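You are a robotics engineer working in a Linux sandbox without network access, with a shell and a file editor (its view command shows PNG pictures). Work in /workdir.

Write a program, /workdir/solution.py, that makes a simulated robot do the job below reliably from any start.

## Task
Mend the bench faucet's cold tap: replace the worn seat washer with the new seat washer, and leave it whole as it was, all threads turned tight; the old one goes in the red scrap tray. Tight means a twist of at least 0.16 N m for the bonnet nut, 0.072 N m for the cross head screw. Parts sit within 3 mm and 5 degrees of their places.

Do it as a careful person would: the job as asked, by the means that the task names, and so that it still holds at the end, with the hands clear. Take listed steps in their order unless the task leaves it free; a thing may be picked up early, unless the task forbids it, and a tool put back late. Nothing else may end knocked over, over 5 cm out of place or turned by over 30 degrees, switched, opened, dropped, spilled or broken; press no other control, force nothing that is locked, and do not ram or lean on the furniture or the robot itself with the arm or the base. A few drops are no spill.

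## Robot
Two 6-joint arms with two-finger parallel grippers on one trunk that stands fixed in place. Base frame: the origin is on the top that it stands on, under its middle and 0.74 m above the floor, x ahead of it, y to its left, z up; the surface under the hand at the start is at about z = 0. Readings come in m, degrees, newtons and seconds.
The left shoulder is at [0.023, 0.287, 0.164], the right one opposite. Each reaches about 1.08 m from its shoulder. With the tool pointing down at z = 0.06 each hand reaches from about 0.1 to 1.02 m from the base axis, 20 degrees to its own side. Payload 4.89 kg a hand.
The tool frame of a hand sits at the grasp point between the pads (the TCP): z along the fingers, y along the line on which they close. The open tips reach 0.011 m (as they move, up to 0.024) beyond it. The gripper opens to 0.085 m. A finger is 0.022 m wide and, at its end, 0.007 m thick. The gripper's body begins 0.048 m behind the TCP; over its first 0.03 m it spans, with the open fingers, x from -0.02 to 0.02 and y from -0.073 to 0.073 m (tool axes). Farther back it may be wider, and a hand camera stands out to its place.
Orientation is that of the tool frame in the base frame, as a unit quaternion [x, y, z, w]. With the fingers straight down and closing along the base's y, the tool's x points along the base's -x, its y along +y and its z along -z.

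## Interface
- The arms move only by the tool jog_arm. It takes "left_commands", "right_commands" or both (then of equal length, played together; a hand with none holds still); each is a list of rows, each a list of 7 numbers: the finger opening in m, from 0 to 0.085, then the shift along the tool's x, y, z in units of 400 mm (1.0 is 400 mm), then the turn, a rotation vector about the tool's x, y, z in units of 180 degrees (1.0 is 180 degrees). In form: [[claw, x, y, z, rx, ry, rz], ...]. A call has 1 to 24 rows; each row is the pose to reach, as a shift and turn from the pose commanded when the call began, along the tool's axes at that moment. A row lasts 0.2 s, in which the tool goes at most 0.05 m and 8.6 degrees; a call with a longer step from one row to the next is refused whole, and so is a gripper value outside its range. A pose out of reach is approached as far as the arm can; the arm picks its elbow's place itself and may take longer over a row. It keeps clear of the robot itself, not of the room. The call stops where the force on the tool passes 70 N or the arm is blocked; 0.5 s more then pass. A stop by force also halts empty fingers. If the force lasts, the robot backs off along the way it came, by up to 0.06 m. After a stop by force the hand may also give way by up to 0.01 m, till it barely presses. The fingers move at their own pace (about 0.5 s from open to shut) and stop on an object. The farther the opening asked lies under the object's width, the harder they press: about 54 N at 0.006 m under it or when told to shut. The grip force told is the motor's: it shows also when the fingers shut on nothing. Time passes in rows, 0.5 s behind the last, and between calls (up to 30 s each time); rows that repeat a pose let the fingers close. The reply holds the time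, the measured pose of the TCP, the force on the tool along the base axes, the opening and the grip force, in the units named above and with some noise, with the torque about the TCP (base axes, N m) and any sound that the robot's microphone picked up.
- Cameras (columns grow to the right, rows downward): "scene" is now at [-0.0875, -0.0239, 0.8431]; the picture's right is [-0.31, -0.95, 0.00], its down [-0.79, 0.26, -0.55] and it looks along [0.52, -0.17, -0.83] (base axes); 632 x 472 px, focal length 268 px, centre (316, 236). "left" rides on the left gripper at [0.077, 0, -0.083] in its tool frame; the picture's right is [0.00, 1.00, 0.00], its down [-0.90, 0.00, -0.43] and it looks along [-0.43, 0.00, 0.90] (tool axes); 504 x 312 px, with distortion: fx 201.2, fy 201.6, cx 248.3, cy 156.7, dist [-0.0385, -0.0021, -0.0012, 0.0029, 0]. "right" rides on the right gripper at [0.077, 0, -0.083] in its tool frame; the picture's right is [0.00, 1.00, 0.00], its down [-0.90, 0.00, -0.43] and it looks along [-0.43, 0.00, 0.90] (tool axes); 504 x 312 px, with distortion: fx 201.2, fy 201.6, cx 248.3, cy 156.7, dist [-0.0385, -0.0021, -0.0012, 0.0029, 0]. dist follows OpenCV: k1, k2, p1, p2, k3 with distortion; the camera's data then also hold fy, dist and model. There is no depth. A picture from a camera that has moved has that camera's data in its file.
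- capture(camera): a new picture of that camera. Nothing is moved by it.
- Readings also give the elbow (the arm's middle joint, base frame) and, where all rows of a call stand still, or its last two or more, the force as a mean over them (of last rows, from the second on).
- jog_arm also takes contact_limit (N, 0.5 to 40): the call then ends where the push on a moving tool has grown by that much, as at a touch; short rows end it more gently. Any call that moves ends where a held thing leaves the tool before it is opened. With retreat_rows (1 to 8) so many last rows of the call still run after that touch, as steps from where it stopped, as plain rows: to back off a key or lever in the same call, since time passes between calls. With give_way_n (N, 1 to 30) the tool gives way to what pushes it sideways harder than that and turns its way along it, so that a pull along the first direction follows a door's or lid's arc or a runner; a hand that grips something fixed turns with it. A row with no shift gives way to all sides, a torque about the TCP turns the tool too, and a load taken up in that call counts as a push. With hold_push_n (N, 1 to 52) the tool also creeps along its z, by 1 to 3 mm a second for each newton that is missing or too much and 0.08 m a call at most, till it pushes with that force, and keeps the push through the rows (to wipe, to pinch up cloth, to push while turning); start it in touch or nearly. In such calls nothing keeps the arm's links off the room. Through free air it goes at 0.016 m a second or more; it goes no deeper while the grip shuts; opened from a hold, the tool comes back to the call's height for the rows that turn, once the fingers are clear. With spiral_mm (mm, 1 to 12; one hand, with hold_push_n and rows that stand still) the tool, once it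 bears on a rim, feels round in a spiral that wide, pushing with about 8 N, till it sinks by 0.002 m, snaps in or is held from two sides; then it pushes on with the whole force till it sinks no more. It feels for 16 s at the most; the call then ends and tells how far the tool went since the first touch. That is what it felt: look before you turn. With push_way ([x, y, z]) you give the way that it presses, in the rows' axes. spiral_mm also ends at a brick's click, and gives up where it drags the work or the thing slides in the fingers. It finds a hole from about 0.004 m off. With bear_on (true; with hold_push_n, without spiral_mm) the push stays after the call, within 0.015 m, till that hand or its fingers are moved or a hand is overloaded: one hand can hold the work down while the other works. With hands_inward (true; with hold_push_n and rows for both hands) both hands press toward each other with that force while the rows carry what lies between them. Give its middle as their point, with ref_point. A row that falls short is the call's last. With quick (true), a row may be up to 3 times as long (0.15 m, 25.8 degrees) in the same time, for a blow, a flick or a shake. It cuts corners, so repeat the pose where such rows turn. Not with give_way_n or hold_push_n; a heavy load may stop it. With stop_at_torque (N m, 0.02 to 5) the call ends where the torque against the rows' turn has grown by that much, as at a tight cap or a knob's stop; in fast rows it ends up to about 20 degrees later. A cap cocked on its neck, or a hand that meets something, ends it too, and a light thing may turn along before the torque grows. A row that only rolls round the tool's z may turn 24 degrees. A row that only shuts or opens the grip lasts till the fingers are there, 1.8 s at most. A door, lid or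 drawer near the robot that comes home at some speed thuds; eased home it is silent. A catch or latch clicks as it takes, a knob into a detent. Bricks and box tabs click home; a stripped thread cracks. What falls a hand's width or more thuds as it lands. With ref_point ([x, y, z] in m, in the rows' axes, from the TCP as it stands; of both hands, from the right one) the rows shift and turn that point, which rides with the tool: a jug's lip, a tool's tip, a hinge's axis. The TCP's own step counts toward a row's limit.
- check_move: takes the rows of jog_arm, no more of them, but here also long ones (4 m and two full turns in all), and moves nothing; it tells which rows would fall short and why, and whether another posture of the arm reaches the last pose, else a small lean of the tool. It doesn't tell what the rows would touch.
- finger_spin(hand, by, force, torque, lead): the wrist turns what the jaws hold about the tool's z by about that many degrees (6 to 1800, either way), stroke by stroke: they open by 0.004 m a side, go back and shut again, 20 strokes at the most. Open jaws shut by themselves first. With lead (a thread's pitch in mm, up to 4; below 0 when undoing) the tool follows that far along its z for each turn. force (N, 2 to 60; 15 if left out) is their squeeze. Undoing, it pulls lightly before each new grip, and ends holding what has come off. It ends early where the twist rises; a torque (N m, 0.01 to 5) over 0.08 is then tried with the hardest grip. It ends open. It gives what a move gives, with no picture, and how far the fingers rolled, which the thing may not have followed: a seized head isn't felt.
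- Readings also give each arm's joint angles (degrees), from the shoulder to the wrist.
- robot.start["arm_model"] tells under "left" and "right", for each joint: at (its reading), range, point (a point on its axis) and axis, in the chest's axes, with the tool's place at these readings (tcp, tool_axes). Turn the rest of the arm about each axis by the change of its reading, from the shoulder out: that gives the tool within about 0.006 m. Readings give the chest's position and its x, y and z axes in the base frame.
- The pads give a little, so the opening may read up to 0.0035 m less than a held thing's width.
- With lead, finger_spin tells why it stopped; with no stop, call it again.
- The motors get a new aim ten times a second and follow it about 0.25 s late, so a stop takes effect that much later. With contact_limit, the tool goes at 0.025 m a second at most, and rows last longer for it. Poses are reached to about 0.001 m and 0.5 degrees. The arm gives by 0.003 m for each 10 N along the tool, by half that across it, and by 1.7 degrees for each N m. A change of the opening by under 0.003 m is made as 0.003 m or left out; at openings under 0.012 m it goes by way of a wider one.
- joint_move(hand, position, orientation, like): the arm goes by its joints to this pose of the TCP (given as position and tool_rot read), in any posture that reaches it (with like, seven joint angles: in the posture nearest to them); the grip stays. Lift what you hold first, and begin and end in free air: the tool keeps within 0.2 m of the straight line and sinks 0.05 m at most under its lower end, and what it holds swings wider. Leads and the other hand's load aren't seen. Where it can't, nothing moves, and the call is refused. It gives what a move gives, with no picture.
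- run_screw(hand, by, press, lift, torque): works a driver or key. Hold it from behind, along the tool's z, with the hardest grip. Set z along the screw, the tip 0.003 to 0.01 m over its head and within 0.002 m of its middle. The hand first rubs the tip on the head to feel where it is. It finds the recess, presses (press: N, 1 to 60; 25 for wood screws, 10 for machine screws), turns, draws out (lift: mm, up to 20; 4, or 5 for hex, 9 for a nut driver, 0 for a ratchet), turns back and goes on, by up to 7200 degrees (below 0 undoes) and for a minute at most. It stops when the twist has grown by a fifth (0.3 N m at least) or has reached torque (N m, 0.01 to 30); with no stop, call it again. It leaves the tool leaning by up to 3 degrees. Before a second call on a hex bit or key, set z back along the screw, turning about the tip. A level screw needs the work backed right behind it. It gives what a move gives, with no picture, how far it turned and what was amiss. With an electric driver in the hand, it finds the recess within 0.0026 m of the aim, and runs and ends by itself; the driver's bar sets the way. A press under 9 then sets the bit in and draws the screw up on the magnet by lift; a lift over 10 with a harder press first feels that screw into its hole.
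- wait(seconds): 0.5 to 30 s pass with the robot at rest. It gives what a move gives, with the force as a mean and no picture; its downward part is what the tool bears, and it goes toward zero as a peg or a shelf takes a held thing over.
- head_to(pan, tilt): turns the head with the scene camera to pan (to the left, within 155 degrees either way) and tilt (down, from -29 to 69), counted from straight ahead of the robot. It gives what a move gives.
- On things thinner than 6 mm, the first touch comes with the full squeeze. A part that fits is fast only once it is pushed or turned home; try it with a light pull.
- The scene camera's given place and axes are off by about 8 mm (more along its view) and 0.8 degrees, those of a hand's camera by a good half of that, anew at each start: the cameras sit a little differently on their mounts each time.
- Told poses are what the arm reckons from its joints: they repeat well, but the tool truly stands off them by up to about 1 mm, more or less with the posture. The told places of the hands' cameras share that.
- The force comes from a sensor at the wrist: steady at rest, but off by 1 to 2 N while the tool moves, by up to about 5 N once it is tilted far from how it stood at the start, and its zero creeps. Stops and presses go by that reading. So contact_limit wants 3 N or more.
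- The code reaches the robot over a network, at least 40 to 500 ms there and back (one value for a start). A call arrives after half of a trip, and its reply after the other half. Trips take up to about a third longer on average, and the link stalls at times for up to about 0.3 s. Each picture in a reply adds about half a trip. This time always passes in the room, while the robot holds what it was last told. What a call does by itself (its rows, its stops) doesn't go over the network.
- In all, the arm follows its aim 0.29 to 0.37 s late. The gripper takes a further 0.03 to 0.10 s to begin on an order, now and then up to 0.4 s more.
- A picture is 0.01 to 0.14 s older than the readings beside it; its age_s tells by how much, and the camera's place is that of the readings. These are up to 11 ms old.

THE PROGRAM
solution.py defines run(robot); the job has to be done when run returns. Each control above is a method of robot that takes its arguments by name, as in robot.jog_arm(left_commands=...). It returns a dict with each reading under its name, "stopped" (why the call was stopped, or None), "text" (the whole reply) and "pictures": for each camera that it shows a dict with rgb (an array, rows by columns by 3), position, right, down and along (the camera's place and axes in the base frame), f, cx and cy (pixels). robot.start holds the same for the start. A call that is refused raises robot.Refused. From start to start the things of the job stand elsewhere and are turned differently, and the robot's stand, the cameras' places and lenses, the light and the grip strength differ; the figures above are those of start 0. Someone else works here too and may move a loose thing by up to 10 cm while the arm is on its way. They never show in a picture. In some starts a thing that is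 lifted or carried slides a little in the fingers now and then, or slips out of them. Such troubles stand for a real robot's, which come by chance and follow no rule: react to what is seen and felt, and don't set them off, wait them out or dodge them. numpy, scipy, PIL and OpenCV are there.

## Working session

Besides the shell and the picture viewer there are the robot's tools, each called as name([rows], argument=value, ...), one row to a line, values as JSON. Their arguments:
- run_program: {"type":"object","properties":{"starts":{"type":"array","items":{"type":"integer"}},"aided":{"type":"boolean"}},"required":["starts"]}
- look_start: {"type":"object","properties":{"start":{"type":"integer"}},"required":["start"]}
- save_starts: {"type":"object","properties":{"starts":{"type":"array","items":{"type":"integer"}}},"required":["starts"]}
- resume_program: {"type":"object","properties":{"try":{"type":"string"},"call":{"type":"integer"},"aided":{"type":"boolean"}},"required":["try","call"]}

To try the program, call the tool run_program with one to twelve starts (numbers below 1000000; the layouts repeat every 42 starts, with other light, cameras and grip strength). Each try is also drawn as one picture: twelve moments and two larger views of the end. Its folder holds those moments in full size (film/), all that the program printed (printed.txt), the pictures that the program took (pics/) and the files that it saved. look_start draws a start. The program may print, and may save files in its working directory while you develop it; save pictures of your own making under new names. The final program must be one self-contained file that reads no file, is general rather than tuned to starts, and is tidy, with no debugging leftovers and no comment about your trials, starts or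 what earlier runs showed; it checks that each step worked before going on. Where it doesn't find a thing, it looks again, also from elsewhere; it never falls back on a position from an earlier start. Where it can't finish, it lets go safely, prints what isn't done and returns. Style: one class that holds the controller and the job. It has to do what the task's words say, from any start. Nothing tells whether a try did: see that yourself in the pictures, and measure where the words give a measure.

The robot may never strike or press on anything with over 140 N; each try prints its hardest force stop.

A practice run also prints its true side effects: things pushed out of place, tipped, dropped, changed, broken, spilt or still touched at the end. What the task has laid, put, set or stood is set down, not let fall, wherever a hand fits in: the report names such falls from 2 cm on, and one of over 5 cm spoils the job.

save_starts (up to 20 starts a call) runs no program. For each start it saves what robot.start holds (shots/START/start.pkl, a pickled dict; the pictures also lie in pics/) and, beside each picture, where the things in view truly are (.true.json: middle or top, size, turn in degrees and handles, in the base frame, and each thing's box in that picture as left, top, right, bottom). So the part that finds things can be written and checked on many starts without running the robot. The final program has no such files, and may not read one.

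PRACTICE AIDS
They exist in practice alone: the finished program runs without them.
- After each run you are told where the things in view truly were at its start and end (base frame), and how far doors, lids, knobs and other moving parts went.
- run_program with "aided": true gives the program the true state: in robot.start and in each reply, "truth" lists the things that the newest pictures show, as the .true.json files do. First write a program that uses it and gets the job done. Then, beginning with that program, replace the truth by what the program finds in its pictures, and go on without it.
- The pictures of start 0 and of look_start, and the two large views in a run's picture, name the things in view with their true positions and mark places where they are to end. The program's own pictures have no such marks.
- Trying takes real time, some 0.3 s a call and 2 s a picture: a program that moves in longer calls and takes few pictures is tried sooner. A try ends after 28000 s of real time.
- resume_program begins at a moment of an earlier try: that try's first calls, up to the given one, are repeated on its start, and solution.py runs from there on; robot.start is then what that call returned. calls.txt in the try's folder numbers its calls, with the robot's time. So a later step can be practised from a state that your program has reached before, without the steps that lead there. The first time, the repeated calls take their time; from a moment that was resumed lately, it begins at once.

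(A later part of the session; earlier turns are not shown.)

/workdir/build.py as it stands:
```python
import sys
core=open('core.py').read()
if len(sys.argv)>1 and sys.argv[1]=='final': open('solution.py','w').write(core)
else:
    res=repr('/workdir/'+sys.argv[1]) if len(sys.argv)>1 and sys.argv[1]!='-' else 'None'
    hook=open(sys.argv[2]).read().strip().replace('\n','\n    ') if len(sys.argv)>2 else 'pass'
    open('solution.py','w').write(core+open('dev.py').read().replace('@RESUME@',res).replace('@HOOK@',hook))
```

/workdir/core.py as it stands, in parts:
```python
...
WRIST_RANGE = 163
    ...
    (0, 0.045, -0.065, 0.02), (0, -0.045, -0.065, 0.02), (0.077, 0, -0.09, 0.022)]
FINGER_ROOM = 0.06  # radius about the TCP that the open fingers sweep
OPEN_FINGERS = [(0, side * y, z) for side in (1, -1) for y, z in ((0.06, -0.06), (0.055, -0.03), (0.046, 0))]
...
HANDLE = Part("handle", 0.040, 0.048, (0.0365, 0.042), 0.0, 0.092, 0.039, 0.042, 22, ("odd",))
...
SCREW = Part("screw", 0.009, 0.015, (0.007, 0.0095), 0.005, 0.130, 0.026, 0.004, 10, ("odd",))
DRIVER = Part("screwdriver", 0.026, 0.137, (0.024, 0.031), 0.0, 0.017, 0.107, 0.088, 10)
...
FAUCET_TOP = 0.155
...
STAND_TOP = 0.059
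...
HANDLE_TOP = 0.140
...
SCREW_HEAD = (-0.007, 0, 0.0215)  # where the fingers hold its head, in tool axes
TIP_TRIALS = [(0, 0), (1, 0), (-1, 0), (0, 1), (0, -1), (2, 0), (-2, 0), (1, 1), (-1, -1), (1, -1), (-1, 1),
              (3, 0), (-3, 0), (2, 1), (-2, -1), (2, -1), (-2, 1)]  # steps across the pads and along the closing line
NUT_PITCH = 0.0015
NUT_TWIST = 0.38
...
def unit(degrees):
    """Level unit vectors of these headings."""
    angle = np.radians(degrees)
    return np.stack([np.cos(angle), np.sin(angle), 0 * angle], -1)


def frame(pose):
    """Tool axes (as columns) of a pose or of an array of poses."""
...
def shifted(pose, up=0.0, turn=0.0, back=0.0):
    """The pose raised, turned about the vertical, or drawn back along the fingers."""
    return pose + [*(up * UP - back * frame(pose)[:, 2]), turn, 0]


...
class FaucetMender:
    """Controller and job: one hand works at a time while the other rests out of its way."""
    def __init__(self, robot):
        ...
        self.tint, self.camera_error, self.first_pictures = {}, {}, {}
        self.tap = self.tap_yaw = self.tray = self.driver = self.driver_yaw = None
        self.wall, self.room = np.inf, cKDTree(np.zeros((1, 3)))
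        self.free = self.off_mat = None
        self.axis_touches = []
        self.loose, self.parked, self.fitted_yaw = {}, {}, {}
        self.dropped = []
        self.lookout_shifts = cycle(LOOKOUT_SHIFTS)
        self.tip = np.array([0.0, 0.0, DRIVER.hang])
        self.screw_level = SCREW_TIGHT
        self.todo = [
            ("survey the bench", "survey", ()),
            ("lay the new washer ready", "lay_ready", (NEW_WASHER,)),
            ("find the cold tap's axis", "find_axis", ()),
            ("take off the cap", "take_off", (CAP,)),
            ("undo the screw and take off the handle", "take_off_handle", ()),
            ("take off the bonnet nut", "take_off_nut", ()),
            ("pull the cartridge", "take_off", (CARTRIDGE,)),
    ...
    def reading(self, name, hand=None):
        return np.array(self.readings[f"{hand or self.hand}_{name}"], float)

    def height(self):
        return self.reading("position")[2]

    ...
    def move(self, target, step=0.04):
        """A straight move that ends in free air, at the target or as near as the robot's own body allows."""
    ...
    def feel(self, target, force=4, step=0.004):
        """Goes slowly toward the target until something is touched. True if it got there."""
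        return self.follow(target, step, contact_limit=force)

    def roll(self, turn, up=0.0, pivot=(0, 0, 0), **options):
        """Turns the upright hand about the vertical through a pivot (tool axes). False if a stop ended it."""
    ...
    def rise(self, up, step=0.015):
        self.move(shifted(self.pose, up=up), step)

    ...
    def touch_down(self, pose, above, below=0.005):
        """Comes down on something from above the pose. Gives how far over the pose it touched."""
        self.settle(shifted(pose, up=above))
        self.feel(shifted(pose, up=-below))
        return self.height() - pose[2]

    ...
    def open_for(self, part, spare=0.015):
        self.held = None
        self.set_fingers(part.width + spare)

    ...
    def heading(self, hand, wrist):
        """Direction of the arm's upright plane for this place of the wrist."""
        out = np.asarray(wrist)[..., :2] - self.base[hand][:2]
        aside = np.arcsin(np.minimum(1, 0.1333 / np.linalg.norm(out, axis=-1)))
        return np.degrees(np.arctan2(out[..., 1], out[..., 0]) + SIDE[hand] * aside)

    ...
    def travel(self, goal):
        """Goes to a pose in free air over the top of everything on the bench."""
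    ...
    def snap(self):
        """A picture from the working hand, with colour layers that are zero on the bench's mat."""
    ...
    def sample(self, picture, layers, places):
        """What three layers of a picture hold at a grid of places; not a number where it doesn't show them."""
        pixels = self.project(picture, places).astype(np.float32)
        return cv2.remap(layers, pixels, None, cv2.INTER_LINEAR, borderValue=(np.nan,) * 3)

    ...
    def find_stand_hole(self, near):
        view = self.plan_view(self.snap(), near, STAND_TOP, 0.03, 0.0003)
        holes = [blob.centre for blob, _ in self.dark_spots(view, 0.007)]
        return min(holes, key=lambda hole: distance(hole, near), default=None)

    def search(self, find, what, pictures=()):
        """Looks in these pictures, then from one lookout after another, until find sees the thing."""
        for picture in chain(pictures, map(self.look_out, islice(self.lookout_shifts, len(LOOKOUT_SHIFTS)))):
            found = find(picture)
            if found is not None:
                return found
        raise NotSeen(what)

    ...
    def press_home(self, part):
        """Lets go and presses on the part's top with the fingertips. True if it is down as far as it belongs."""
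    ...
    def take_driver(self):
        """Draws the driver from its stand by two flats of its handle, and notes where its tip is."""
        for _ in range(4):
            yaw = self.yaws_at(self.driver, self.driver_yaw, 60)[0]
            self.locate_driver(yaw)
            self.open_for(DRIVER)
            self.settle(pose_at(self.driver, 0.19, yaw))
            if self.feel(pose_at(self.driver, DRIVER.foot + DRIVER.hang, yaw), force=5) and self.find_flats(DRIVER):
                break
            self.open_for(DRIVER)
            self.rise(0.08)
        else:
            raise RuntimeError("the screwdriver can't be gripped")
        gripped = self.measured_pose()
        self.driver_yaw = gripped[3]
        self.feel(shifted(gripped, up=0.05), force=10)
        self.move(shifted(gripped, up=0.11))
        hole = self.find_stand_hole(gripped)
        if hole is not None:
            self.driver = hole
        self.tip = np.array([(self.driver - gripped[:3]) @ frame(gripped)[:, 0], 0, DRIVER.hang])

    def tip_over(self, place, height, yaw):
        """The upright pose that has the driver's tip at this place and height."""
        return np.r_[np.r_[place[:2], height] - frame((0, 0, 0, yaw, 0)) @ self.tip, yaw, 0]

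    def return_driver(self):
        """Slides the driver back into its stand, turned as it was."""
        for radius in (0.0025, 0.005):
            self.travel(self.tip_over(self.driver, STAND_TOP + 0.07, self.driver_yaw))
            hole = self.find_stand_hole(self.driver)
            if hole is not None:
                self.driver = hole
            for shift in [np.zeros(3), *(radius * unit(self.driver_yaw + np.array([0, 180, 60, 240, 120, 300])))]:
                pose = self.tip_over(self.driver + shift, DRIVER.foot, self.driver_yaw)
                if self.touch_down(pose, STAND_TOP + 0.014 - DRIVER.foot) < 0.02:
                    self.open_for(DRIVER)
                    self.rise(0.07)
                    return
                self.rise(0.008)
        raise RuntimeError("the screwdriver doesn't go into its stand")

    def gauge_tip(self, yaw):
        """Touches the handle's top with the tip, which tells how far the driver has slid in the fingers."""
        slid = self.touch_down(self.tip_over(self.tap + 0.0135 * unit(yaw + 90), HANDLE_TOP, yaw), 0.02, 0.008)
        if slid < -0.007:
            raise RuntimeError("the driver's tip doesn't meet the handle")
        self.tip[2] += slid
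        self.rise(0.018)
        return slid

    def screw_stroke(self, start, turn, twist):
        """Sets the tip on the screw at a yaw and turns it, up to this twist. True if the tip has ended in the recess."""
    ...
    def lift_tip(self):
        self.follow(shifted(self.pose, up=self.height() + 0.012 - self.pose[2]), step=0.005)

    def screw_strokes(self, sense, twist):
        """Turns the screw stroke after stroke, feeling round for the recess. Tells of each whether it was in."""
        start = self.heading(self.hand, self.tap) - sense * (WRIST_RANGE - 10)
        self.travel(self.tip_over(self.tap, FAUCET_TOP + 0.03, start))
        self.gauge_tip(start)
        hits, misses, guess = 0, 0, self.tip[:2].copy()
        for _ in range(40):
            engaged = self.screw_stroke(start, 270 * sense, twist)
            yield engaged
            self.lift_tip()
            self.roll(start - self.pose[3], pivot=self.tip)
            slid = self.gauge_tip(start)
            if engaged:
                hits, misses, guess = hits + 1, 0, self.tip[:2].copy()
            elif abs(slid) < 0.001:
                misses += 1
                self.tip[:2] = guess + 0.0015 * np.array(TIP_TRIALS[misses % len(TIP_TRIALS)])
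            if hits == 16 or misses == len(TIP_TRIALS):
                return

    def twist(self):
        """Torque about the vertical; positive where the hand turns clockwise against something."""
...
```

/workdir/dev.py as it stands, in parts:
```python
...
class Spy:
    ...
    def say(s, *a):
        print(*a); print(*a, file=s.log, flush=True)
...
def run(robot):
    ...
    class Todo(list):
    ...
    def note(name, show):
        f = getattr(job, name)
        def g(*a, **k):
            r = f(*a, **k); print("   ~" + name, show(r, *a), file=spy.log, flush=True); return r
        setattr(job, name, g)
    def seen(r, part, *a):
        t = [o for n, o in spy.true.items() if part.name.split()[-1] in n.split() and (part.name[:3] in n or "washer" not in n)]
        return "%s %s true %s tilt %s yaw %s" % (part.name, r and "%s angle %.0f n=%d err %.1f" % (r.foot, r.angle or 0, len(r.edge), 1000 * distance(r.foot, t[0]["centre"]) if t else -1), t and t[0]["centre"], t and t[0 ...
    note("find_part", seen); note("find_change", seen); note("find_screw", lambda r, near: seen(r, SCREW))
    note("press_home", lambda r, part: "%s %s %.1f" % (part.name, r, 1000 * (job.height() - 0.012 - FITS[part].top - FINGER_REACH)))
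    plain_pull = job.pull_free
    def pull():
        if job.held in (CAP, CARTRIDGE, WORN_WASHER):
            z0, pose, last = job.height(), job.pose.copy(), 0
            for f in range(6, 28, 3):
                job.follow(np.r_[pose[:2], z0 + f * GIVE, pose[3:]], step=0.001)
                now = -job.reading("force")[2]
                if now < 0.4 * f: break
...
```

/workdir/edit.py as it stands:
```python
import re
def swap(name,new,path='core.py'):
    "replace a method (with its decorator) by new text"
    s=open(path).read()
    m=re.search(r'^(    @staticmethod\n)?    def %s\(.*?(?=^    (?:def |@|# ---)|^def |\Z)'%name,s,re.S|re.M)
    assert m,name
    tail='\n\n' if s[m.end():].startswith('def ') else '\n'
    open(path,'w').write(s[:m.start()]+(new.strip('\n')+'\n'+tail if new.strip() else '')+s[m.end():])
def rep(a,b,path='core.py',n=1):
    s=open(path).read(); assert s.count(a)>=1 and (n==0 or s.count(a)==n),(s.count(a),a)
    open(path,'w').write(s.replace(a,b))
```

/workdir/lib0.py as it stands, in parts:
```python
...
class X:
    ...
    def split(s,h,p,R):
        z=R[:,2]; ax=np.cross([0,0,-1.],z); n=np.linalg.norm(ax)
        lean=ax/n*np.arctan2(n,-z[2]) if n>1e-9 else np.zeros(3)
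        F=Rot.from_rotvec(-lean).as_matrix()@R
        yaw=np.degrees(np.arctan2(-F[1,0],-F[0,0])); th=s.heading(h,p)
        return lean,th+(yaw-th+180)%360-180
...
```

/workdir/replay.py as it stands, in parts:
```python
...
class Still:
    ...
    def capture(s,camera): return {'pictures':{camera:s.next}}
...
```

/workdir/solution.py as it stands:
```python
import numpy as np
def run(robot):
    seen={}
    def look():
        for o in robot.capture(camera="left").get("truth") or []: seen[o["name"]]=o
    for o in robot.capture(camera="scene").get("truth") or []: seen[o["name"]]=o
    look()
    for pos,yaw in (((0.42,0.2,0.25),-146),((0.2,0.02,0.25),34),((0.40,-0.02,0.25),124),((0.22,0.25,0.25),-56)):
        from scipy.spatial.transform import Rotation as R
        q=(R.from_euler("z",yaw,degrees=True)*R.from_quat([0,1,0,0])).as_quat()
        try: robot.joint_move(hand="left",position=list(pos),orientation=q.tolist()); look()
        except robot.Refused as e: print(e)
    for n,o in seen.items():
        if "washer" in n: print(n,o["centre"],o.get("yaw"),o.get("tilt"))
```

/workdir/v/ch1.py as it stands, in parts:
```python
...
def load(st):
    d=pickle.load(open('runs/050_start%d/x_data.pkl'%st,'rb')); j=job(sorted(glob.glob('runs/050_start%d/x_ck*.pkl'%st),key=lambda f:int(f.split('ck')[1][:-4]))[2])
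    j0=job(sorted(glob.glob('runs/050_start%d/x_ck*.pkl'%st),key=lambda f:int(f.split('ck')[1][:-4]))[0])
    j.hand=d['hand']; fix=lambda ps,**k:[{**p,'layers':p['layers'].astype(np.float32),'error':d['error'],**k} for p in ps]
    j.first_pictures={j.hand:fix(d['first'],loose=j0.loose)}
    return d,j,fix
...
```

View /workdir/v/prof.png

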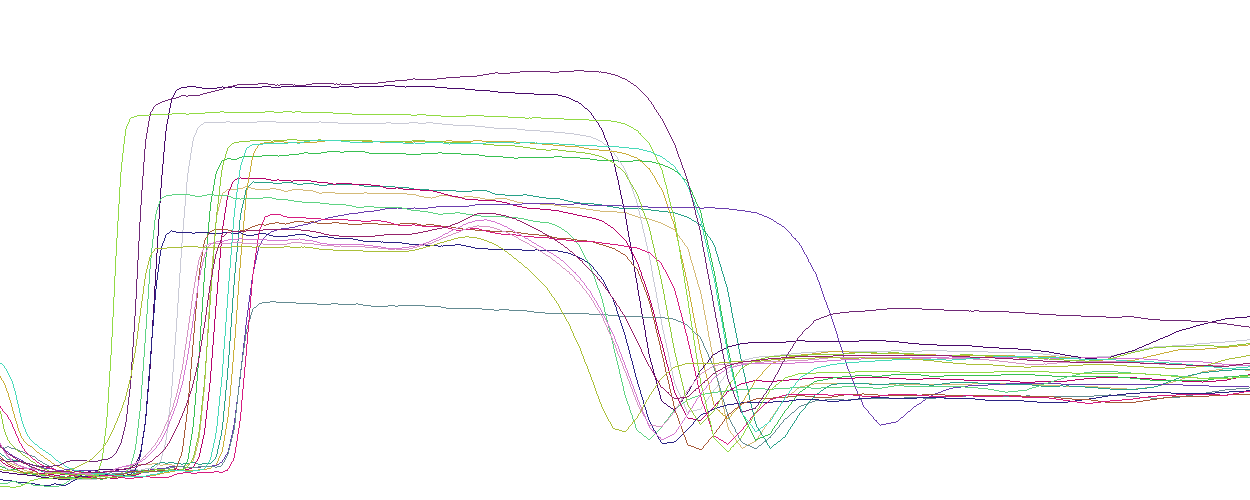

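```bash
cd /workdir && cat > v/e3.py <<'E'
import sys; sys.path.insert(0,'.')
from edit import *
rep('''TIP_TRIALS = [(0, 0), (1, 0), (-1, 0), (0, 1), (0, -1), (2, 0), (-2, 0), (1, 1), (-1, -1), (1, -1), (-1, 1),
              (3, 0), (-3, 0), (2, 1), (-2, -1), (2, -1), (-2, 1)]  # steps across the pads and along the closing line
''','''# Steps across the pads and along the closing line in which the driver's tip feels for the recess.
TIP_TRIALS = [(0, 0), (1, 0), (-1, 0), (0, 1), (0, -1), (2, 0), (-2, 0), (1, 1), (-1, -1), (1, -1), (-1, 1)]
# How the tip moves in tool axes for each metre that the upper and the lower end of the yellow grip seem to move.
TIP_BY_ENDS = np.array([(-1.55, 0, 0.63), (1.55, 0, 0.37)])
''')
rep('''        self.tip = np.array([0.0, 0.0, DRIVER.hang])
''','''        self.tip = self.grip_ends = None
''')
rep('''    def search(self, find, what, pictures=()):''','''    def find_grip_ends(self):
        """Where along the tool's z the camera sees the two ends of the held driver's yellow grip."""
        picture = self.snap()
        side, down, along = (np.array(picture[axis]) for axis in ("right", "down", "along"))
        x, z = -0.9 * down - 0.43 * along, 0.9 * along - 0.43 * down
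        levels = np.arange(-0.04, 0.085, 0.0001)
        line = picture["position"] + (0.015 - CAMERA[0]) * x + (levels[:, None, None] - CAMERA[2]) * z
        strip = self.sample(picture, picture["rgb"].astype(np.float32), line + np.linspace(-4e-3, 4e-3, 9)[:, None] * side)
        slope = ndimage.gaussian_filter1d(strip.mean(1) @ [0.5, 0.5, -1], 10, order=1)
        return levels[[np.argmax(slope * (levels < 0.005)), np.argmin(slope * (levels > 0.005))]]

    def search(self, find, what, pictures=()):''')
rep('''FINGER_ROOM = 0.06''','''CAMERA = (0.077, 0, -0.083)  # in tool axes
FINGER_ROOM = 0.06''')
rep('''        self.tip = np.array([(self.driver - gripped[:3]) @ frame(gripped)[:, 0], 0, DRIVER.hang])
''','''        self.tip = np.array([(self.driver - gripped[:3]) @ frame(gripped)[:, 0], 0, DRIVER.hang])
        self.watch_driver()

    def watch_driver(self):
        """Follows the tip as the driver slides or tilts in the fingers. True if it has."""
        ends = self.find_grip_ends()
        if abs(ends - self.grip_ends).max() < 0.0006:
            return False
        self.tip += (ends - self.grip_ends) @ TIP_BY_ENDS
        self.grip_ends = ends
        return True
''')
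rep('''        self.driver_yaw = gripped[3]
''','''        self.driver_yaw, self.grip_ends = gripped[3], self.find_grip_ends()
''')
swap('tip_over','''
    def tip_over(self, place, height, yaw, lean=0.0):
        """The pose that has the driver's tip at this place and height."""
        return np.r_[np.r_[place[:2], height] - frame((0, 0, 0, yaw, lean)) @ self.tip, yaw, lean]
''')
swap('return_driver','''
    def return_driver(self):
        """Slides the driver back into its stand, upright and turned as it was."""
        for radius in (0.0025, 0.005):
            self.travel(self.tip_over(self.driver, STAND_TOP + 0.07, self.driver_yaw))
            hole = self.find_stand_hole(self.driver)
            if hole is not None:
                self.driver = hole
            for shift in [np.zeros(3), *(radius * unit(self.driver_yaw + np.array([0, 180, 60, 240, 120, 300])))]:
                self.watch_driver()
                lean = -np.degrees(self.tip[0] / self.tip[2]) * (abs(self.tip[0]) > 0.004)
                pose = self.tip_over(self.driver + shift, DRIVER.foot, self.driver_yaw, lean)
                if self.touch_down(pose, STAND_TOP + 0.014 - DRIVER.foot) < 0.02:
                    self.open_for(DRIVER)
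                    self.rise(0.07)
                    return
                self.rise(0.008)
        raise RuntimeError("the screwdriver doesn't go into its stand")
''')
swap('gauge_tip','''
    def gauge_tip(self, yaw):
        """Touches the handle's rim with the tip to learn how far that stands out; a touch beside the rim doesn't count."""
        for _ in range(4):
            longer = self.touch_down(self.tip_over(self.tap + 0.013 * unit(yaw + 90), HANDLE_TOP, yaw), 0.016, 0.003)
            self.rise(0.018)
            if not self.watch_driver():
                self.tip[2] += longer * (longer > -0.0025)
                return
''')
swap('screw_strokes','''
    def screw_strokes(self, sense, twist):
        """Turns the screw stroke after stroke, feeling round for the recess. Tells of each whether it was in."""
        start = self.heading(self.hand, self.tap) - sense * (WRIST_RANGE - 10)
        self.travel(self.tip_over(self.tap, FAUCET_TOP + 0.03, start))
        hits = misses = 0
        for stroke in range(40):
            if self.watch_driver() or stroke == 0:
                self.gauge_tip(start)
                misses = 0
            if hits == 16 or misses == len(TIP_TRIALS) or abs(self.tip[0]) > 0.01:
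                return
            trial = 0.0015 * np.array(TIP_TRIALS[misses])
            self.tip[:2] += trial
            engaged = self.screw_stroke(start, 270 * sense, twist)
            yield engaged
            self.lift_tip()
            self.roll(start - self.pose[3], pivot=self.tip)
            self.tip[:2] -= trial * (not engaged)
            hits, misses = hits + engaged, 0 if engaged else misses + 1
''')
rep('''    note("press_home",''','''    note("watch_driver", lambda r: "%s tip %s" % (r, (job.tip * 1000).round(1))); note("screw_stroke", lambda r, *a: "%s tip %s level %.1f" % (r, (job.tip * 1000).round(1), 1000 * job.screw_level))
    note("press_home",''','dev.py')
E
python v/e3.py; python - <<'E'
import pickle,glob
for r in ('062_start94','062_start90','062_start97'):
    print(r,[(f.split('ck')[1][:-4],pickle.load(open(f,'rb'))['true'].get('fluted cold handle',{}).get('yaw')) for f in sorted(glob.glob(f'runs/{r}/x_ck*.pkl'),key=lambda f:int(f.split('ck')[1][:-4]))])
E
cat > v/h.py <<'E'
job.todo = Todo(FaucetMender(spy).todo[13:14])
job.tap = np.array([0.2907, 0.1172, 0])
def show(what):
    robot.capture(camera="left"); spy.capture(camera="scene"); spy.capture(camera="left")
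    spy.say(what, job.reading("position"), job.reading("finger_gap"), [(n[-6:], spy.true[n]["centre"], spy.true[n].get("tilt"), spy.true[n].get("yaw")) for n in ("fluted cold handle", "cross head screw", "cold stem cartridge") if n in spy.true])
job.held = HANDLE; job.gap["left"] = 0.0
show("above")
seat = np.r_[job.pose[:2], HANDLE.foot + HANDLE.hang, job.pose[3:]]
for up in (0.02, 0.012, 0.008, 0.004, -0.003):
    job.feel(shifted(seat, up=up)); show("down %.3f" % up)
job.press_home(HANDLE); show("pressed")
spy.say(job.press_home(SCREW)); show("screw")
return
E
python build.py runs/062_start94/x_ck116.pkl v/h.py
```

```text
062_start94 [('7', -54.0), ('74', -54.0), ('98', -54.0), ('116', -54.0)]
062_start90 [('7', -56.0), ('76', -56.0), ('95', -56.0), ('113', -56.0), ('241', -55.0), ('284', -55.0), ('306', -55.0), ('322', -55.0), ('331', -55.0), ('361', -55.0), ('385', -55.0), ('446', -55.0), ('470', -55.0), ('477', -55.0), ('804', -164.0), ('832', -164.0), ('835', -164.0)]
062_start97 [('7', -109.0), ('73', -109.0), ('92', -109.0), ('110', -109.0), ('237', -108.0), ('286', -108.0), ('310', -108.0), ('324', -108.0), ('334', -108.0), ('361', -108.0), ('388', -108.0), ('452', -108.0), ('476', -109.0), ('483', -109.0), ('596', -108.0), ('623', -108.0), ('626', -108.0)]
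```

resume_program(try="061_start94", call=510, aided=true)

```text
start 94: the program ran to its end; ended at 867 s after 45 calls; force stops 0; side effects: none; picture: runs/064_start94/film.png
truly, at the start (base frame, m): bench faucet middle [0.238, 0.141, 0.077], turned -54.0 degrees; new seat washer middle [0.205, 0.394, 0.015], turned 97.0 degrees; fluted cold handle middle [0.291, 0.117, 0.116], turned -54.0 degrees; blue button cap middle [0.291, 0.117, 0.144], turned -54.0 degrees; scrap top [0.306, -0.132, 0.004], turned -63.0 degrees; short cross screwdriver middle [0.368, 0.48, 0.086], turned -74.0 degrees; faucet leaflet middle [0.623, 0.133, 0.133], turned -88.0 degrees; faucet parts board middle [0.303, 0.482, 0.03], turned -74.0 degrees; red scrap tray middle [0.306, -0.132, 0.011], turned -63.0 degrees
truly, at the end (base frame, m): bench faucet middle [0.238, 0.141, 0.077], turned -54.0 degrees; fluted cold handle middle [0.291, 0.117, 0.116], turned -48.0 degrees; blue button cap middle [0.191, 0.01, 0.007], turned -54.0 degrees; cross head screw middle [0.294, 0.115, 0.139], turned 152.0 degrees; scrap top [0.306, -0.132, 0.004], turned -63.0 degrees; red scrap tray middle [0.306, -0.132, 0.011], turned -63.0 degrees; faucet leaflet middle [0.623, 0.133, 0.133], turned -88.0 degrees; short cross screwdriver middle [0.368, 0.479, 0.086], turned -74.0 degrees; faucet parts board middle [0.303, 0.482, 0.03], turned -74.0 degrees
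above [0.2906 0.1165 0.1819] 0.0392 [('handle', [0.291, 0.117, 0.166], 2, -48.0), (' screw', [0.29, 0.117, 0.183], 2, 150.0), ('tridge', [0.291, 0.117, 0.114], 0, -54.0)]
down 0.020 [0.2906 0.1165 0.1509] 0.0392 [('handle', [0.291, 0.117, 0.135], 2, -48.0), (' screw', [0.29, 0.117, 0.153], 2, 150.0), ('tridge', [0.291, 0.117, 0.114], 0, -54.0)]
down 0.012 [0.2905 0.1166 0.1425] 0.0392 [('handle', [0.291, 0.117, 0.127], 2, -48.0), (' screw', [0.29, 0.117, 0.144], 2, 150.0), ('tridge', [0.291, 0.117, 0.114], 0, -54.0)]
down 0.008 [0.2907 0.1168 0.1389] 0.0392 [('handle', [0.291, 0.117, 0.123], 2, -48.0), (' screw', [0.291, 0.117, 0.141], 2, 150.0), ('tridge', [0.291, 0.117, 0.114], 0, -54.0)]
down 0.004 [0.2905 0.1166 0.1345] 0.0392 [('handle', [0.291, 0.117, 0.119], 2, -48.0), (' screw', [0.292, 0.116, 0.141], 20, 149.0), ('tridge', [0.291, 0.117, 0.114], 0, -54.0)]
down -0.003 [0.2906 0.1168 0.1318] 0.0392 [('handle', [0.291, 0.117, 0.116], 1, -48.0), (' screw', [0.293, 0.116, 0.14], 36, 151.0), ('tridge', [0.291, 0.117, 0.114], 0, -54.0)]
pressed [0.2905 0.1168 0.1748] 0.0176 [('handle', [0.291, 0.117, 0.116], 0, -48.0), (' screw', [0.294, 0.115, 0.139], 37, 150.0), ('tridge', [0.291, 0.117, 0.114], 0, -54.0)]
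False
screw [0.29   0.1174 0.1835] 0.0 [('handle', [0.291, 0.117, 0.116], 0, -48.0), (' screw', [0.294, 0.115, 0.139], 36, 152.0), ('tridge', [0.291, 0.117, 0.114], 0, -54.0)]
```

```bash
cd /workdir && wc -l core.py && sed -n 1,420p core.py
```

```text
1611 core.py
"""Replaces the seat washer of the bench faucet's cold tap.

A pose is (x, y, z, yaw, lean): the TCP in the base frame in metres, then the turn about the
vertical and the lean about the closing line in degrees. At yaw 0 and lean 0 the fingers point
down and close along y; a positive lean tips the hand so that its camera is on top.
"""
from collections import namedtuple
from contextlib import suppress
from itertools import chain, cycle, islice, product, takewhile

import cv2
import numpy as np
from scipy import ndimage
from scipy.optimize import least_squares
from scipy.spatial import cKDTree
from scipy.spatial.transform import Rotation

UP = np.array([0.0, 0.0, 1.0])
SIDE = {"left": 1, "right": -1}
OTHER = {"left": "right", "right": "left"}
OPEN = 0.085
FINGER_REACH = 0.0245
FINGER_HALF_WIDTH = 0.011
GIVE = 1 / 2700  # metres that the arm yields along the tool for each newton
WRIST_RANGE = 163
MARGIN = 0.025  # distance that the arm keeps from the room where it can
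LEAST_MARGIN = 0.01

# Balls (x, y, z, radius) that cover the wrist, the gripper's body and its camera, in tool axes.
HAND_BALLS = [(0, 0, z, 0.04) for z in (-0.262, -0.22, -0.18, -0.14, -0.1)] + [
    (0, 0.045, -0.065, 0.02), (0, -0.045, -0.065, 0.02), (0.077, 0, -0.09, 0.022)]
CAMERA = (0.077, 0, -0.083)  # in tool axes
FINGER_ROOM = 0.06  # radius about the TCP that the open fingers sweep
OPEN_FINGERS = [(0, side * y, z) for side in (1, -1) for y, z in ((0.06, -0.06), (0.055, -0.03), (0.046, 0))]
LOOKOUT = {"left": (0.34, 0.25, 0.40, 0, 12), "right": (0.34, -0.25, 0.40, 0, 12)}
LOOKOUT_SHIFTS = [(-0.04, -0.2), (0, 0), (0.06, -0.05), (0.02, -0.4), (-0.06, 0), (0.12, -0.25)]  # ahead, outward
REST = {"left": (0.49, 0.287, 0.78, 0, -60), "right": (0.40, -0.72, 0.40, -45, 0)}

# width: across the grip; span: the gaps that the fingers may read there; grip: opening asked to hold it;
# foot: height of its underside when fitted; hang: TCP over its underside; sight: height over its underside
# of the middle of what a picture shows; pull: the most force that may draw it off;
# looks: the masks of a plan view that may show it.
Part = namedtuple("Part", "name width length span grip foot hang sight pull looks", defaults=[()])
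CAP = Part("blue cap", 0.022, 0.014, (0.02, 0.0235), 0.015, 0.137, 0.029, 0.007, 46, ("blue",))
HANDLE = Part("handle", 0.040, 0.048, (0.0365, 0.042), 0.0, 0.092, 0.039, 0.042, 22, ("odd",))
NUT = Part("bonnet nut", 0.028, 0.026, (0.0272, 0.033), 0.0, 0.086, 0.0325, 0.013, 10, ("brass", "odd"))
CARTRIDGE = Part("cartridge", 0.021, 0.041, (0.018, 0.0225), 0.0, 0.093, 0.0275, 0.015, 55, ("pale",))
WORN_WASHER = Part("worn washer", 0.014, 0.011, (0.0108, 0.0127), 0.007, 0.090, 0.0278, 0.006, 28)
NEW_WASHER = WORN_WASHER._replace(name="new washer")
SCREW = Part("screw", 0.009, 0.015, (0.007, 0.0095), 0.005, 0.130, 0.026, 0.004, 10, ("odd",))
DRIVER = Part("screwdriver", 0.026, 0.137, (0.024, 0.031), 0.0, 0.017, 0.107, 0.088, 10)

# Counted from a part's fitted height, clear: where it is free of the tap; slack: where it is surely in.
# sink: how far under its rim it is once in; shove: force to get it in, with the grip; push: force to get
# it home, with the fingertips; top: height that these meet, opened by spread.
Fit = namedtuple("Fit", "clear slack sink shove push top spread")
FITS = {
    NEW_WASHER: Fit(0.012, 0.0010, 0.0018, 14, 25, 0.0998, 0.0),
    CARTRIDGE: Fit(0.017, 0.0028, 0.0045, 0, 47, 0.1335, 0.0),
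    NUT: Fit(0.057, 0.0160, None, 0, 0, 0.1120, 0.018),
    HANDLE: Fit(0.051, 0.0120, None, 0, 20, 0.1395, 0.018),
    SCREW: Fit(0.016, 0.0015, 0.002, 0, 0, 0.1452, 0.0),
    CAP: Fit(0.014, 0.0010, 0.0015, 25, 47, 0.1495, 0.0),
}

CAP_HEIGHT = 0.145
TAP_SPACING = 0.102
FAUCET_TOP = 0.155
PLINTH = (0.125, 0.065, 0.013)  # half length, half width and height of the faucet's base
DECK = (0.115, 0.045, 0.062)  # the same of its deck
PLATE_RADIUS = 0.026
BOARD_TOP = 0.009
STAND_TOP = 0.059
BENCH = ((0.3, 0), (0.3, 0.8), 0.001)  # middle, half size and cell of a plan view of the whole bench
TRAY_SIZE = (0.10, 0.14)
TRAY_RIM = 0.022
HANDLE_TOP = 0.140
SCREW_TIGHT = 0.138  # height of the driver's tip in the tight screw
SCREW_LOOSE = 0.143
SCREW_STROKES = 9  # strokes that it takes from tight to loose
SCREW_PITCH = 0.0008
SCREW_TWIST = 0.18
SCREW_LEAN = 77  # angle of the lying screw from the vertical
SCREW_HEAD = (-0.007, 0, 0.0215)  # where the fingers hold its head, in tool axes
# Steps across the pads and along the closing line in which the driver's tip feels for the recess.
TIP_TRIALS = [(0, 0), (1, 0), (-1, 0), (0, 1), (0, -1), (2, 0), (-2, 0), (1, 1), (-1, -1), (1, -1), (-1, 1)]
# How the tip moves in tool axes for each metre that the upper and the lower end of the yellow grip seem to move.
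TIP_BY_ENDS = np.array([(-1.55, 0, 0.63), (1.55, 0, 0.37)])
NUT_PITCH = 0.0015
NUT_TWIST = 0.38

Blob = namedtuple("Blob", "centre short long angle fill")
# Where a loose part rests, the heading of its outline, the points of a low edge beside it,
# and whether it is known only roughly: from afar, or as a change in the pictures.
Place = namedtuple("Place", "foot angle edge rough", defaults=[None, np.zeros((0, 3)), False])


class OutOfReach(RuntimeError):
    """The arm came to rest short of its aim."""


class NotSeen(RuntimeError):
    """No picture shows the thing."""

    def __init__(self, what):
        super().__init__(f"the {what} is not to be seen")


class Missed(RuntimeError):
    """The fingers didn't get hold of a part on the tap."""


class Dropped(RuntimeError):
    """A part has slipped out of the fingers."""

    def __init__(self, part):
        super().__init__(f"the {part.name} has slipped out of the fingers")
        self.part = part


def unit(degrees):
    """Level unit vectors of these headings."""
    angle = np.radians(degrees)
    return np.stack([np.cos(angle), np.sin(angle), 0 * angle], -1)


def frame(pose):
    """Tool axes (as columns) of a pose or of an array of poses."""
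    pose = np.asarray(pose, float)
    lean = np.radians(pose[..., 4:5])
    y = unit(pose[..., 3] + 90)
    z = -np.sin(lean) * unit(pose[..., 3]) - np.cos(lean) * UP
    return np.stack([np.cross(y, z), y, z], -1)


def pose_at(place, height, yaw, lean=0.0):
    return np.array([place[0], place[1], height, yaw, lean], float)


def shifted(pose, up=0.0, turn=0.0, back=0.0):
    """The pose raised, turned about the vertical, or drawn back along the fingers."""
    return pose + [*(up * UP - back * frame(pose)[:, 2]), turn, 0]


def distance(a, b):
    """Level distance between places."""
    return np.linalg.norm(np.asarray(a)[..., :2] - np.asarray(b)[..., :2], axis=-1)


def plane(centre, height, half, cell):
    """A level grid of places."""
    xs, ys = (c + np.arange(-h, h, cell) for c, h in zip(centre, np.broadcast_to(half, 2)))
    return np.stack(np.broadcast_arrays(xs[:, None], ys, height), -1)


class FaucetMender:
    """Controller and job: one hand works at a time while the other rests out of its way."""

    def __init__(self, robot):
        self.robot = robot
        self.readings = robot.start
        chest = np.array(robot.start["chest position"])
        self.base = {h: chest + robot.start["arm_model"][h]["point"][0] for h in SIDE}
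        self.hand = self.worker = "left"
        self.gap = {hand: OPEN for hand in SIDE}
        self.pose = self.aim = self.held = None
        self.tint, self.camera_error, self.first_pictures = {}, {}, {}
        self.tap = self.tap_yaw = self.tray = self.driver = self.driver_yaw = None
        self.wall, self.room = np.inf, cKDTree(np.zeros((1, 3)))
        self.free = self.off_mat = None
        self.axis_touches = []
        self.loose, self.parked, self.fitted_yaw = {}, {}, {}
        self.dropped = []
        self.lookout_shifts = cycle(LOOKOUT_SHIFTS)
        self.tip = self.grip_ends = None
        self.screw_level = SCREW_TIGHT
        self.todo = [
            ("survey the bench", "survey", ()),
            ("lay the new washer ready", "lay_ready", (NEW_WASHER,)),
            ("find the cold tap's axis", "find_axis", ()),
            ("take off the cap", "take_off", (CAP,)),
            ("undo the screw and take off the handle", "take_off_handle", ()),
            ("take off the bonnet nut", "take_off_nut", ()),
            ("pull the cartridge", "take_off", (CARTRIDGE,)),
            ("take out the worn washer", "take_off_worn_washer", ()),
            ("put the worn washer in the scrap tray", "scrap_worn_washer", ()),
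            ("fit the new washer", "refit", (NEW_WASHER,)),
            ("fit the cartridge", "refit", (CARTRIDGE,)),
            ("fit and tighten the bonnet nut", "refit_nut", ()),
            ("fit the handle", "refit", (HANDLE,)),
            ("see the screw into the handle", "replace_screw", ()),
            ("tighten the screw", "tighten_screw", ()),
            ("fit the cap", "refit", (CAP,)),
            ("clear the hand", "clear_hand", ()),
        ]

    # ------------------------------------------------------------------ moving

    def reading(self, name, hand=None):
        return np.array(self.readings[f"{hand or self.hand}_{name}"], float)

    def height(self):
        return self.reading("position")[2]

    def measured_axes(self, hand=None):
        return Rotation.from_quat(self.reading("tool_rot", hand)).as_matrix()

    def measured_pose(self, hand=None):
        """The pose as read, its yaw counted on in the way that the wrist is wound."""
        hand = hand or self.hand
        axes, joints = self.measured_axes(hand), self.reading("joint angles", hand)
        yaw = np.degrees(np.arctan2(-axes[0, 1], axes[1, 1]))
        wound = SIDE[hand] * (joints[-1] - joints[0])
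        lean = np.degrees(np.arctan2(-axes[:, 2] @ unit(yaw), -axes[2, 2]))
        return np.array([*self.reading("position", hand), wound + (yaw - wound + 180) % 360 - 180, lean])

    def resync(self, share=1.0):
        """Draws the reckoned command toward the measured pose; right while nothing presses on the tool."""
        pose, axes = self.measured_pose(), self.measured_axes()
        if share < 1:
            pose = self.pose + share * (pose - self.pose)
            turn = Rotation.from_matrix(self.aim[1].T @ axes).as_rotvec()
            axes = self.aim[1] @ Rotation.from_rotvec(share * turn).as_matrix()
        self.pose, self.aim = pose, (pose[:3], axes)

    def control(self, hand):
        self.hand = hand
        self.resync()

    def rows_to(self, poses):
        place, axes = self.aim
        shifts = (poses[:, :3] - place) @ axes / 0.4
        turns = Rotation.from_matrix(axes.T @ frame(poses)).as_rotvec() / np.pi
        long_way = abs(poses[:, 3] - self.pose[3]) > 180
        turns[long_way] *= 1 - 2 / np.linalg.norm(turns[long_way], axis=1, keepdims=True)
        return np.column_stack([np.full(len(poses), self.gap[self.hand]), shifts, turns])

    def jog(self, rows, **options):
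        """Plays rows on the working hand. False if one of the stops asked for ended them."""
        commands = {self.hand + "_commands": np.asarray(rows, float).tolist()}
        self.readings = self.robot.jog_arm(**commands, **options)
        stop = self.readings["stopped"]
        short = "out of reach" in self.readings["text"]
        lost = self.held and not self.grips(self.held)
        if stop or short or lost:
            self.resync()
        if lost:
            part, self.held = self.held, None
            raise Dropped(part)
        if stop and not {"contact_limit", "stop_at_torque"} & set(options):
            raise RuntimeError(f"the {self.hand} arm was stopped: {stop}")
        if short and not stop:
            raise OutOfReach(f"the {self.hand} arm fell short of its aim")
        return not stop

    def follow(self, target, step=0.04, **options):
        """Goes straight from the commanded pose to the target. False if a touch ended it."""
        change = target - self.pose
        count = int(max(np.linalg.norm(change[:3]) / step, np.hypot(*change[3:]) / 8)) + 1
        path = self.pose + change * np.r_[np.arange(1, count + 1) / count, 1][:, None]
        for poses in np.array_split(path, (len(path) + 20) // 21):
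            if not self.jog(self.rows_to(poses), **options):
                return False
            self.pose, self.aim = poses[-1], (poses[-1, :3], frame(poses[-1]))
        return True

    def move(self, target, step=0.04):
        """A straight move that ends in free air, at the target or as near as the robot's own body allows."""
        try:
            self.follow(target, step)
        except OutOfReach:
            if np.linalg.norm(self.pose[:3] - target[:3]) > 0.015:
                raise
        self.resync(0.3)

    def settle(self, target):
        """Moves in free air until the measured place is the target."""
        for _ in range(4):
            self.move(target)
            if np.linalg.norm(self.reading("position") - target[:3]) < 0.0007:
                break

    def feel(self, target, force=4, step=0.004):
        """Goes slowly toward the target until something is touched. True if it got there."""
        return self.follow(target, step, contact_limit=force)

    def roll(self, turn, up=0.0, pivot=(0, 0, 0), **options):
        """Turns the upright hand about the vertical through a pivot (tool axes). False if a stop ended it."""
        pivot = np.array([pivot[0], pivot[1], 0.0])
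        count = int(abs(turn) / np.clip(0.06 / (np.linalg.norm(pivot) + 1e-6), 8, 23)) + 1
        if pivot.any():
            options["ref_point"] = pivot.tolist()
        for steps in np.array_split(np.ones(count), (count + 21) // 22):
            share = np.cumsum(np.r_[steps, 0, 0]) / count
            rows = np.zeros((len(share), 7))
            rows[:, 0], rows[:, 3], rows[:, 6] = self.gap[self.hand], -up / 0.4 * share, -turn / 180 * share
            if not self.jog(rows, **options):
                return False
            place, axes = self.aim
            turned = axes @ Rotation.from_euler("z", -turn * share[-1], degrees=True).as_matrix()
            self.aim = (place + (axes - turned) @ pivot - up * share[-1] * axes[:, 2], turned)
            self.pose = np.array([*self.aim[0], self.pose[3] + turn * share[-1], self.pose[4]])
        return True

    def rise(self, up, step=0.015):
        self.move(shifted(self.pose, up=up), step)

    def bear(self, force):
        """Presses down with about this force on what the tool stands on; a negative force pulls."""
        self.follow(np.r_[self.pose[:2], self.height() - force * GIVE, self.pose[3:]], step=0.003)

    def relax(self):
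        """Takes all strain off a hand that holds something fixed."""
        pose = self.measured_pose()
        self.follow(pose * [1, 1, 1, 1, abs(pose[4]) > 5], step=0.003)

    def touch_down(self, pose, above, below=0.005):
        """Comes down on something from above the pose. Gives how far over the pose it touched."""
        self.settle(shifted(pose, up=above))
        self.feel(shifted(pose, up=-below))
        return self.height() - pose[2]

    def turn_to(self, yaw):
        if abs(yaw - self.pose[3]) > 1:
            self.roll(yaw - self.pose[3])

    def set_fingers(self, gap):
        self.gap[self.hand] = gap
        self.jog([[gap, 0, 0, 0, 0, 0, 0]] * 4)

    def grips(self, part):
        gap = self.reading("finger_gap")
        return max(part.width - 0.006, part.grip + 0.0012) < gap < np.hypot(part.width, part.length) + 0.002

    def holds_round_sides(self, part):
        return self.held is part and part.span[0] < self.reading("finger_gap") < part.span[1]

    def open_for(self, part, spare=0.015):
        self.held = None
        self.set_fingers(part.width + spare)

    def close_on(self, part):
        self.set_fingers(part.grip)
        self.held = part if self.grips(part) else None
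        return self.held is not None

    # ---------------------------------------------------------------- planning

    def heading(self, hand, wrist):
        """Direction of the arm's upright plane for this place of the wrist."""
        out = np.asarray(wrist)[..., :2] - self.base[hand][:2]
        aside = np.arcsin(np.minimum(1, 0.1333 / np.linalg.norm(out, axis=-1)))
        return np.degrees(np.arctan2(out[..., 1], out[..., 0]) + SIDE[hand] * aside)

    def yaws_at(self, place, yaw, period, near=None):
        """The yaws like this one that the wrist allows at a place, those nearest to near first."""
        middle = self.heading(self.hand, place)
        yaws = middle - WRIST_RANGE + (yaw - middle + WRIST_RANGE) % period + np.arange(0, 360, period)
        yaws = yaws[yaws <= middle + WRIST_RANGE]
        return sorted(yaws, key=lambda y: abs(y - (middle if near is None else near)))

    def nearest_yaw(self, place, yaw):
        """This yaw as the wrist has it at a place, or the nearest to it that the wrist allows."""
        middle = self.heading(self.hand, place)
        return middle + np.clip((yaw - middle + 180) % 360 - 180, 8 - WRIST_RANGE, WRIST_RANGE - 8)

    def arm_balls(self, hand, poses):
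        """Centres and radii of balls that cover the arm, and how far it is from its own limits."""
        base, axes = self.base[hand], frame(poses)
        wrist = poses[:, :3] - 0.242 * axes[..., 2]
        heading = self.heading(hand, wrist)
        ahead, inward = unit(heading), unit(heading - 90 * SIDE[hand])
        link = np.cross(axes[..., 2], unit(heading + 90))
        link /= np.linalg.norm(link, axis=1, keepdims=True)
        forearm_end = wrist - 0.0997 * link - 0.1333 * inward
        out, rise = np.sum((forearm_end - base) * ahead, 1), forearm_end[:, 2] - base[2]
        span = np.hypot(out, rise)
        slope = np.arctan2(rise, out) + np.arccos(np.clip((span ** 2 + 0.0268) / (0.85 * span), -1, 1))
        elbow = base + 0.425 * (np.cos(slope)[:, None] * ahead + np.sin(slope)[:, None] * UP)
        upper = [(base + (elbow - base) * k + 0.145 * inward, 0.06) for k in np.linspace(0, 1, 7)]
        lower = [(elbow + k * inward, 0.055) for k in (0.027, 0.087)]
        lower += [(elbow + (forearm_end - elbow) * k, 0.042) for k in np.linspace(0.15, 1, 6)]
        lower += [(forearm_end + k * inward, 0.04) for k in (-0.013, 0.06, 0.13)]
        tool = [(poses[:, :3] + axes @ ball[:3], ball[3]) for ball in HAND_BALLS]
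        centres = np.stack([ball[0] for ball in upper + lower + tool], 1)
        radii = np.array([ball[1] for ball in upper + lower + tool])
        few, last = len(upper), len(tool)
        apart = np.linalg.norm(centres[:, :few, None] - centres[:, None, -last:], axis=-1)
        limits = [(apart - radii[:few, None] - radii[-last:]).min((1, 2)) - 0.003,
                  (distance(centres[:, -last:], base) - radii[-last:]).min(1) - 0.06,
                  0.835 - span, span - 0.14, distance(wrist, base) - 0.13,
                  (WRIST_RANGE + 1 - abs(poses[:, 3] - heading)) * 0.05]
        return centres, radii, np.min(limits, 0)

    def clearance(self, hand, poses):
        """How far the arm stays from the room and from the robot itself in each pose."""
        poses = np.atleast_2d(poses)
        centres, radii, own = self.arm_balls(hand, poses)
        idle, idle_radii, _ = self.arm_balls(OTHER[hand], np.array([REST[OTHER[hand]]], float))
        from_idle = lambda places: (np.linalg.norm(places[..., None, :] - idle[0], axis=-1) - idle_radii).min(-1)
        gaps = [self.room.query(centres, distance_upper_bound=0.2)[0], centres[..., 2],
                self.wall - centres[..., 1], distance(centres, (0, 0)) - 0.045, from_idle(centres)]
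        return np.min([own, (np.min(gaps, 0) - radii).min(1), from_idle(poses[:, :3]) - FINGER_ROOM], 0)

    def clearance_above(self, hand, poses):
        """The least clearance on the way straight down to each pose."""
        return np.min([self.clearance(hand, poses + np.array([0, 0, up, 0, 0])) for up in (0, 0.06, 0.12, 0.19)], 0)

    def clears_open_fingers(self, poses):
        poses = np.atleast_2d(poses)
        return self.room.query(poses[:, None, :3] + OPEN_FINGERS @ frame(poses).swapaxes(1, 2))[0].min() > 0.033

    def reaches(self, corners):
        """Asks the robot whether the working arm gets along these corners and a little below the last."""
        corners = [self.pose, *corners, shifted(corners[-1], up=-0.008)]
        poses = np.concatenate([np.linspace(a, b, 4)[1:] for a, b in zip(corners, corners[1:])])
        return "short" not in self.robot.check_move(**{self.hand + "_commands": self.rows_to(poses).tolist()})["text"]

    def carry_height(self):
        return FAUCET_TOP + 0.03 + (self.held.hang if self.held else FINGER_REACH)
```

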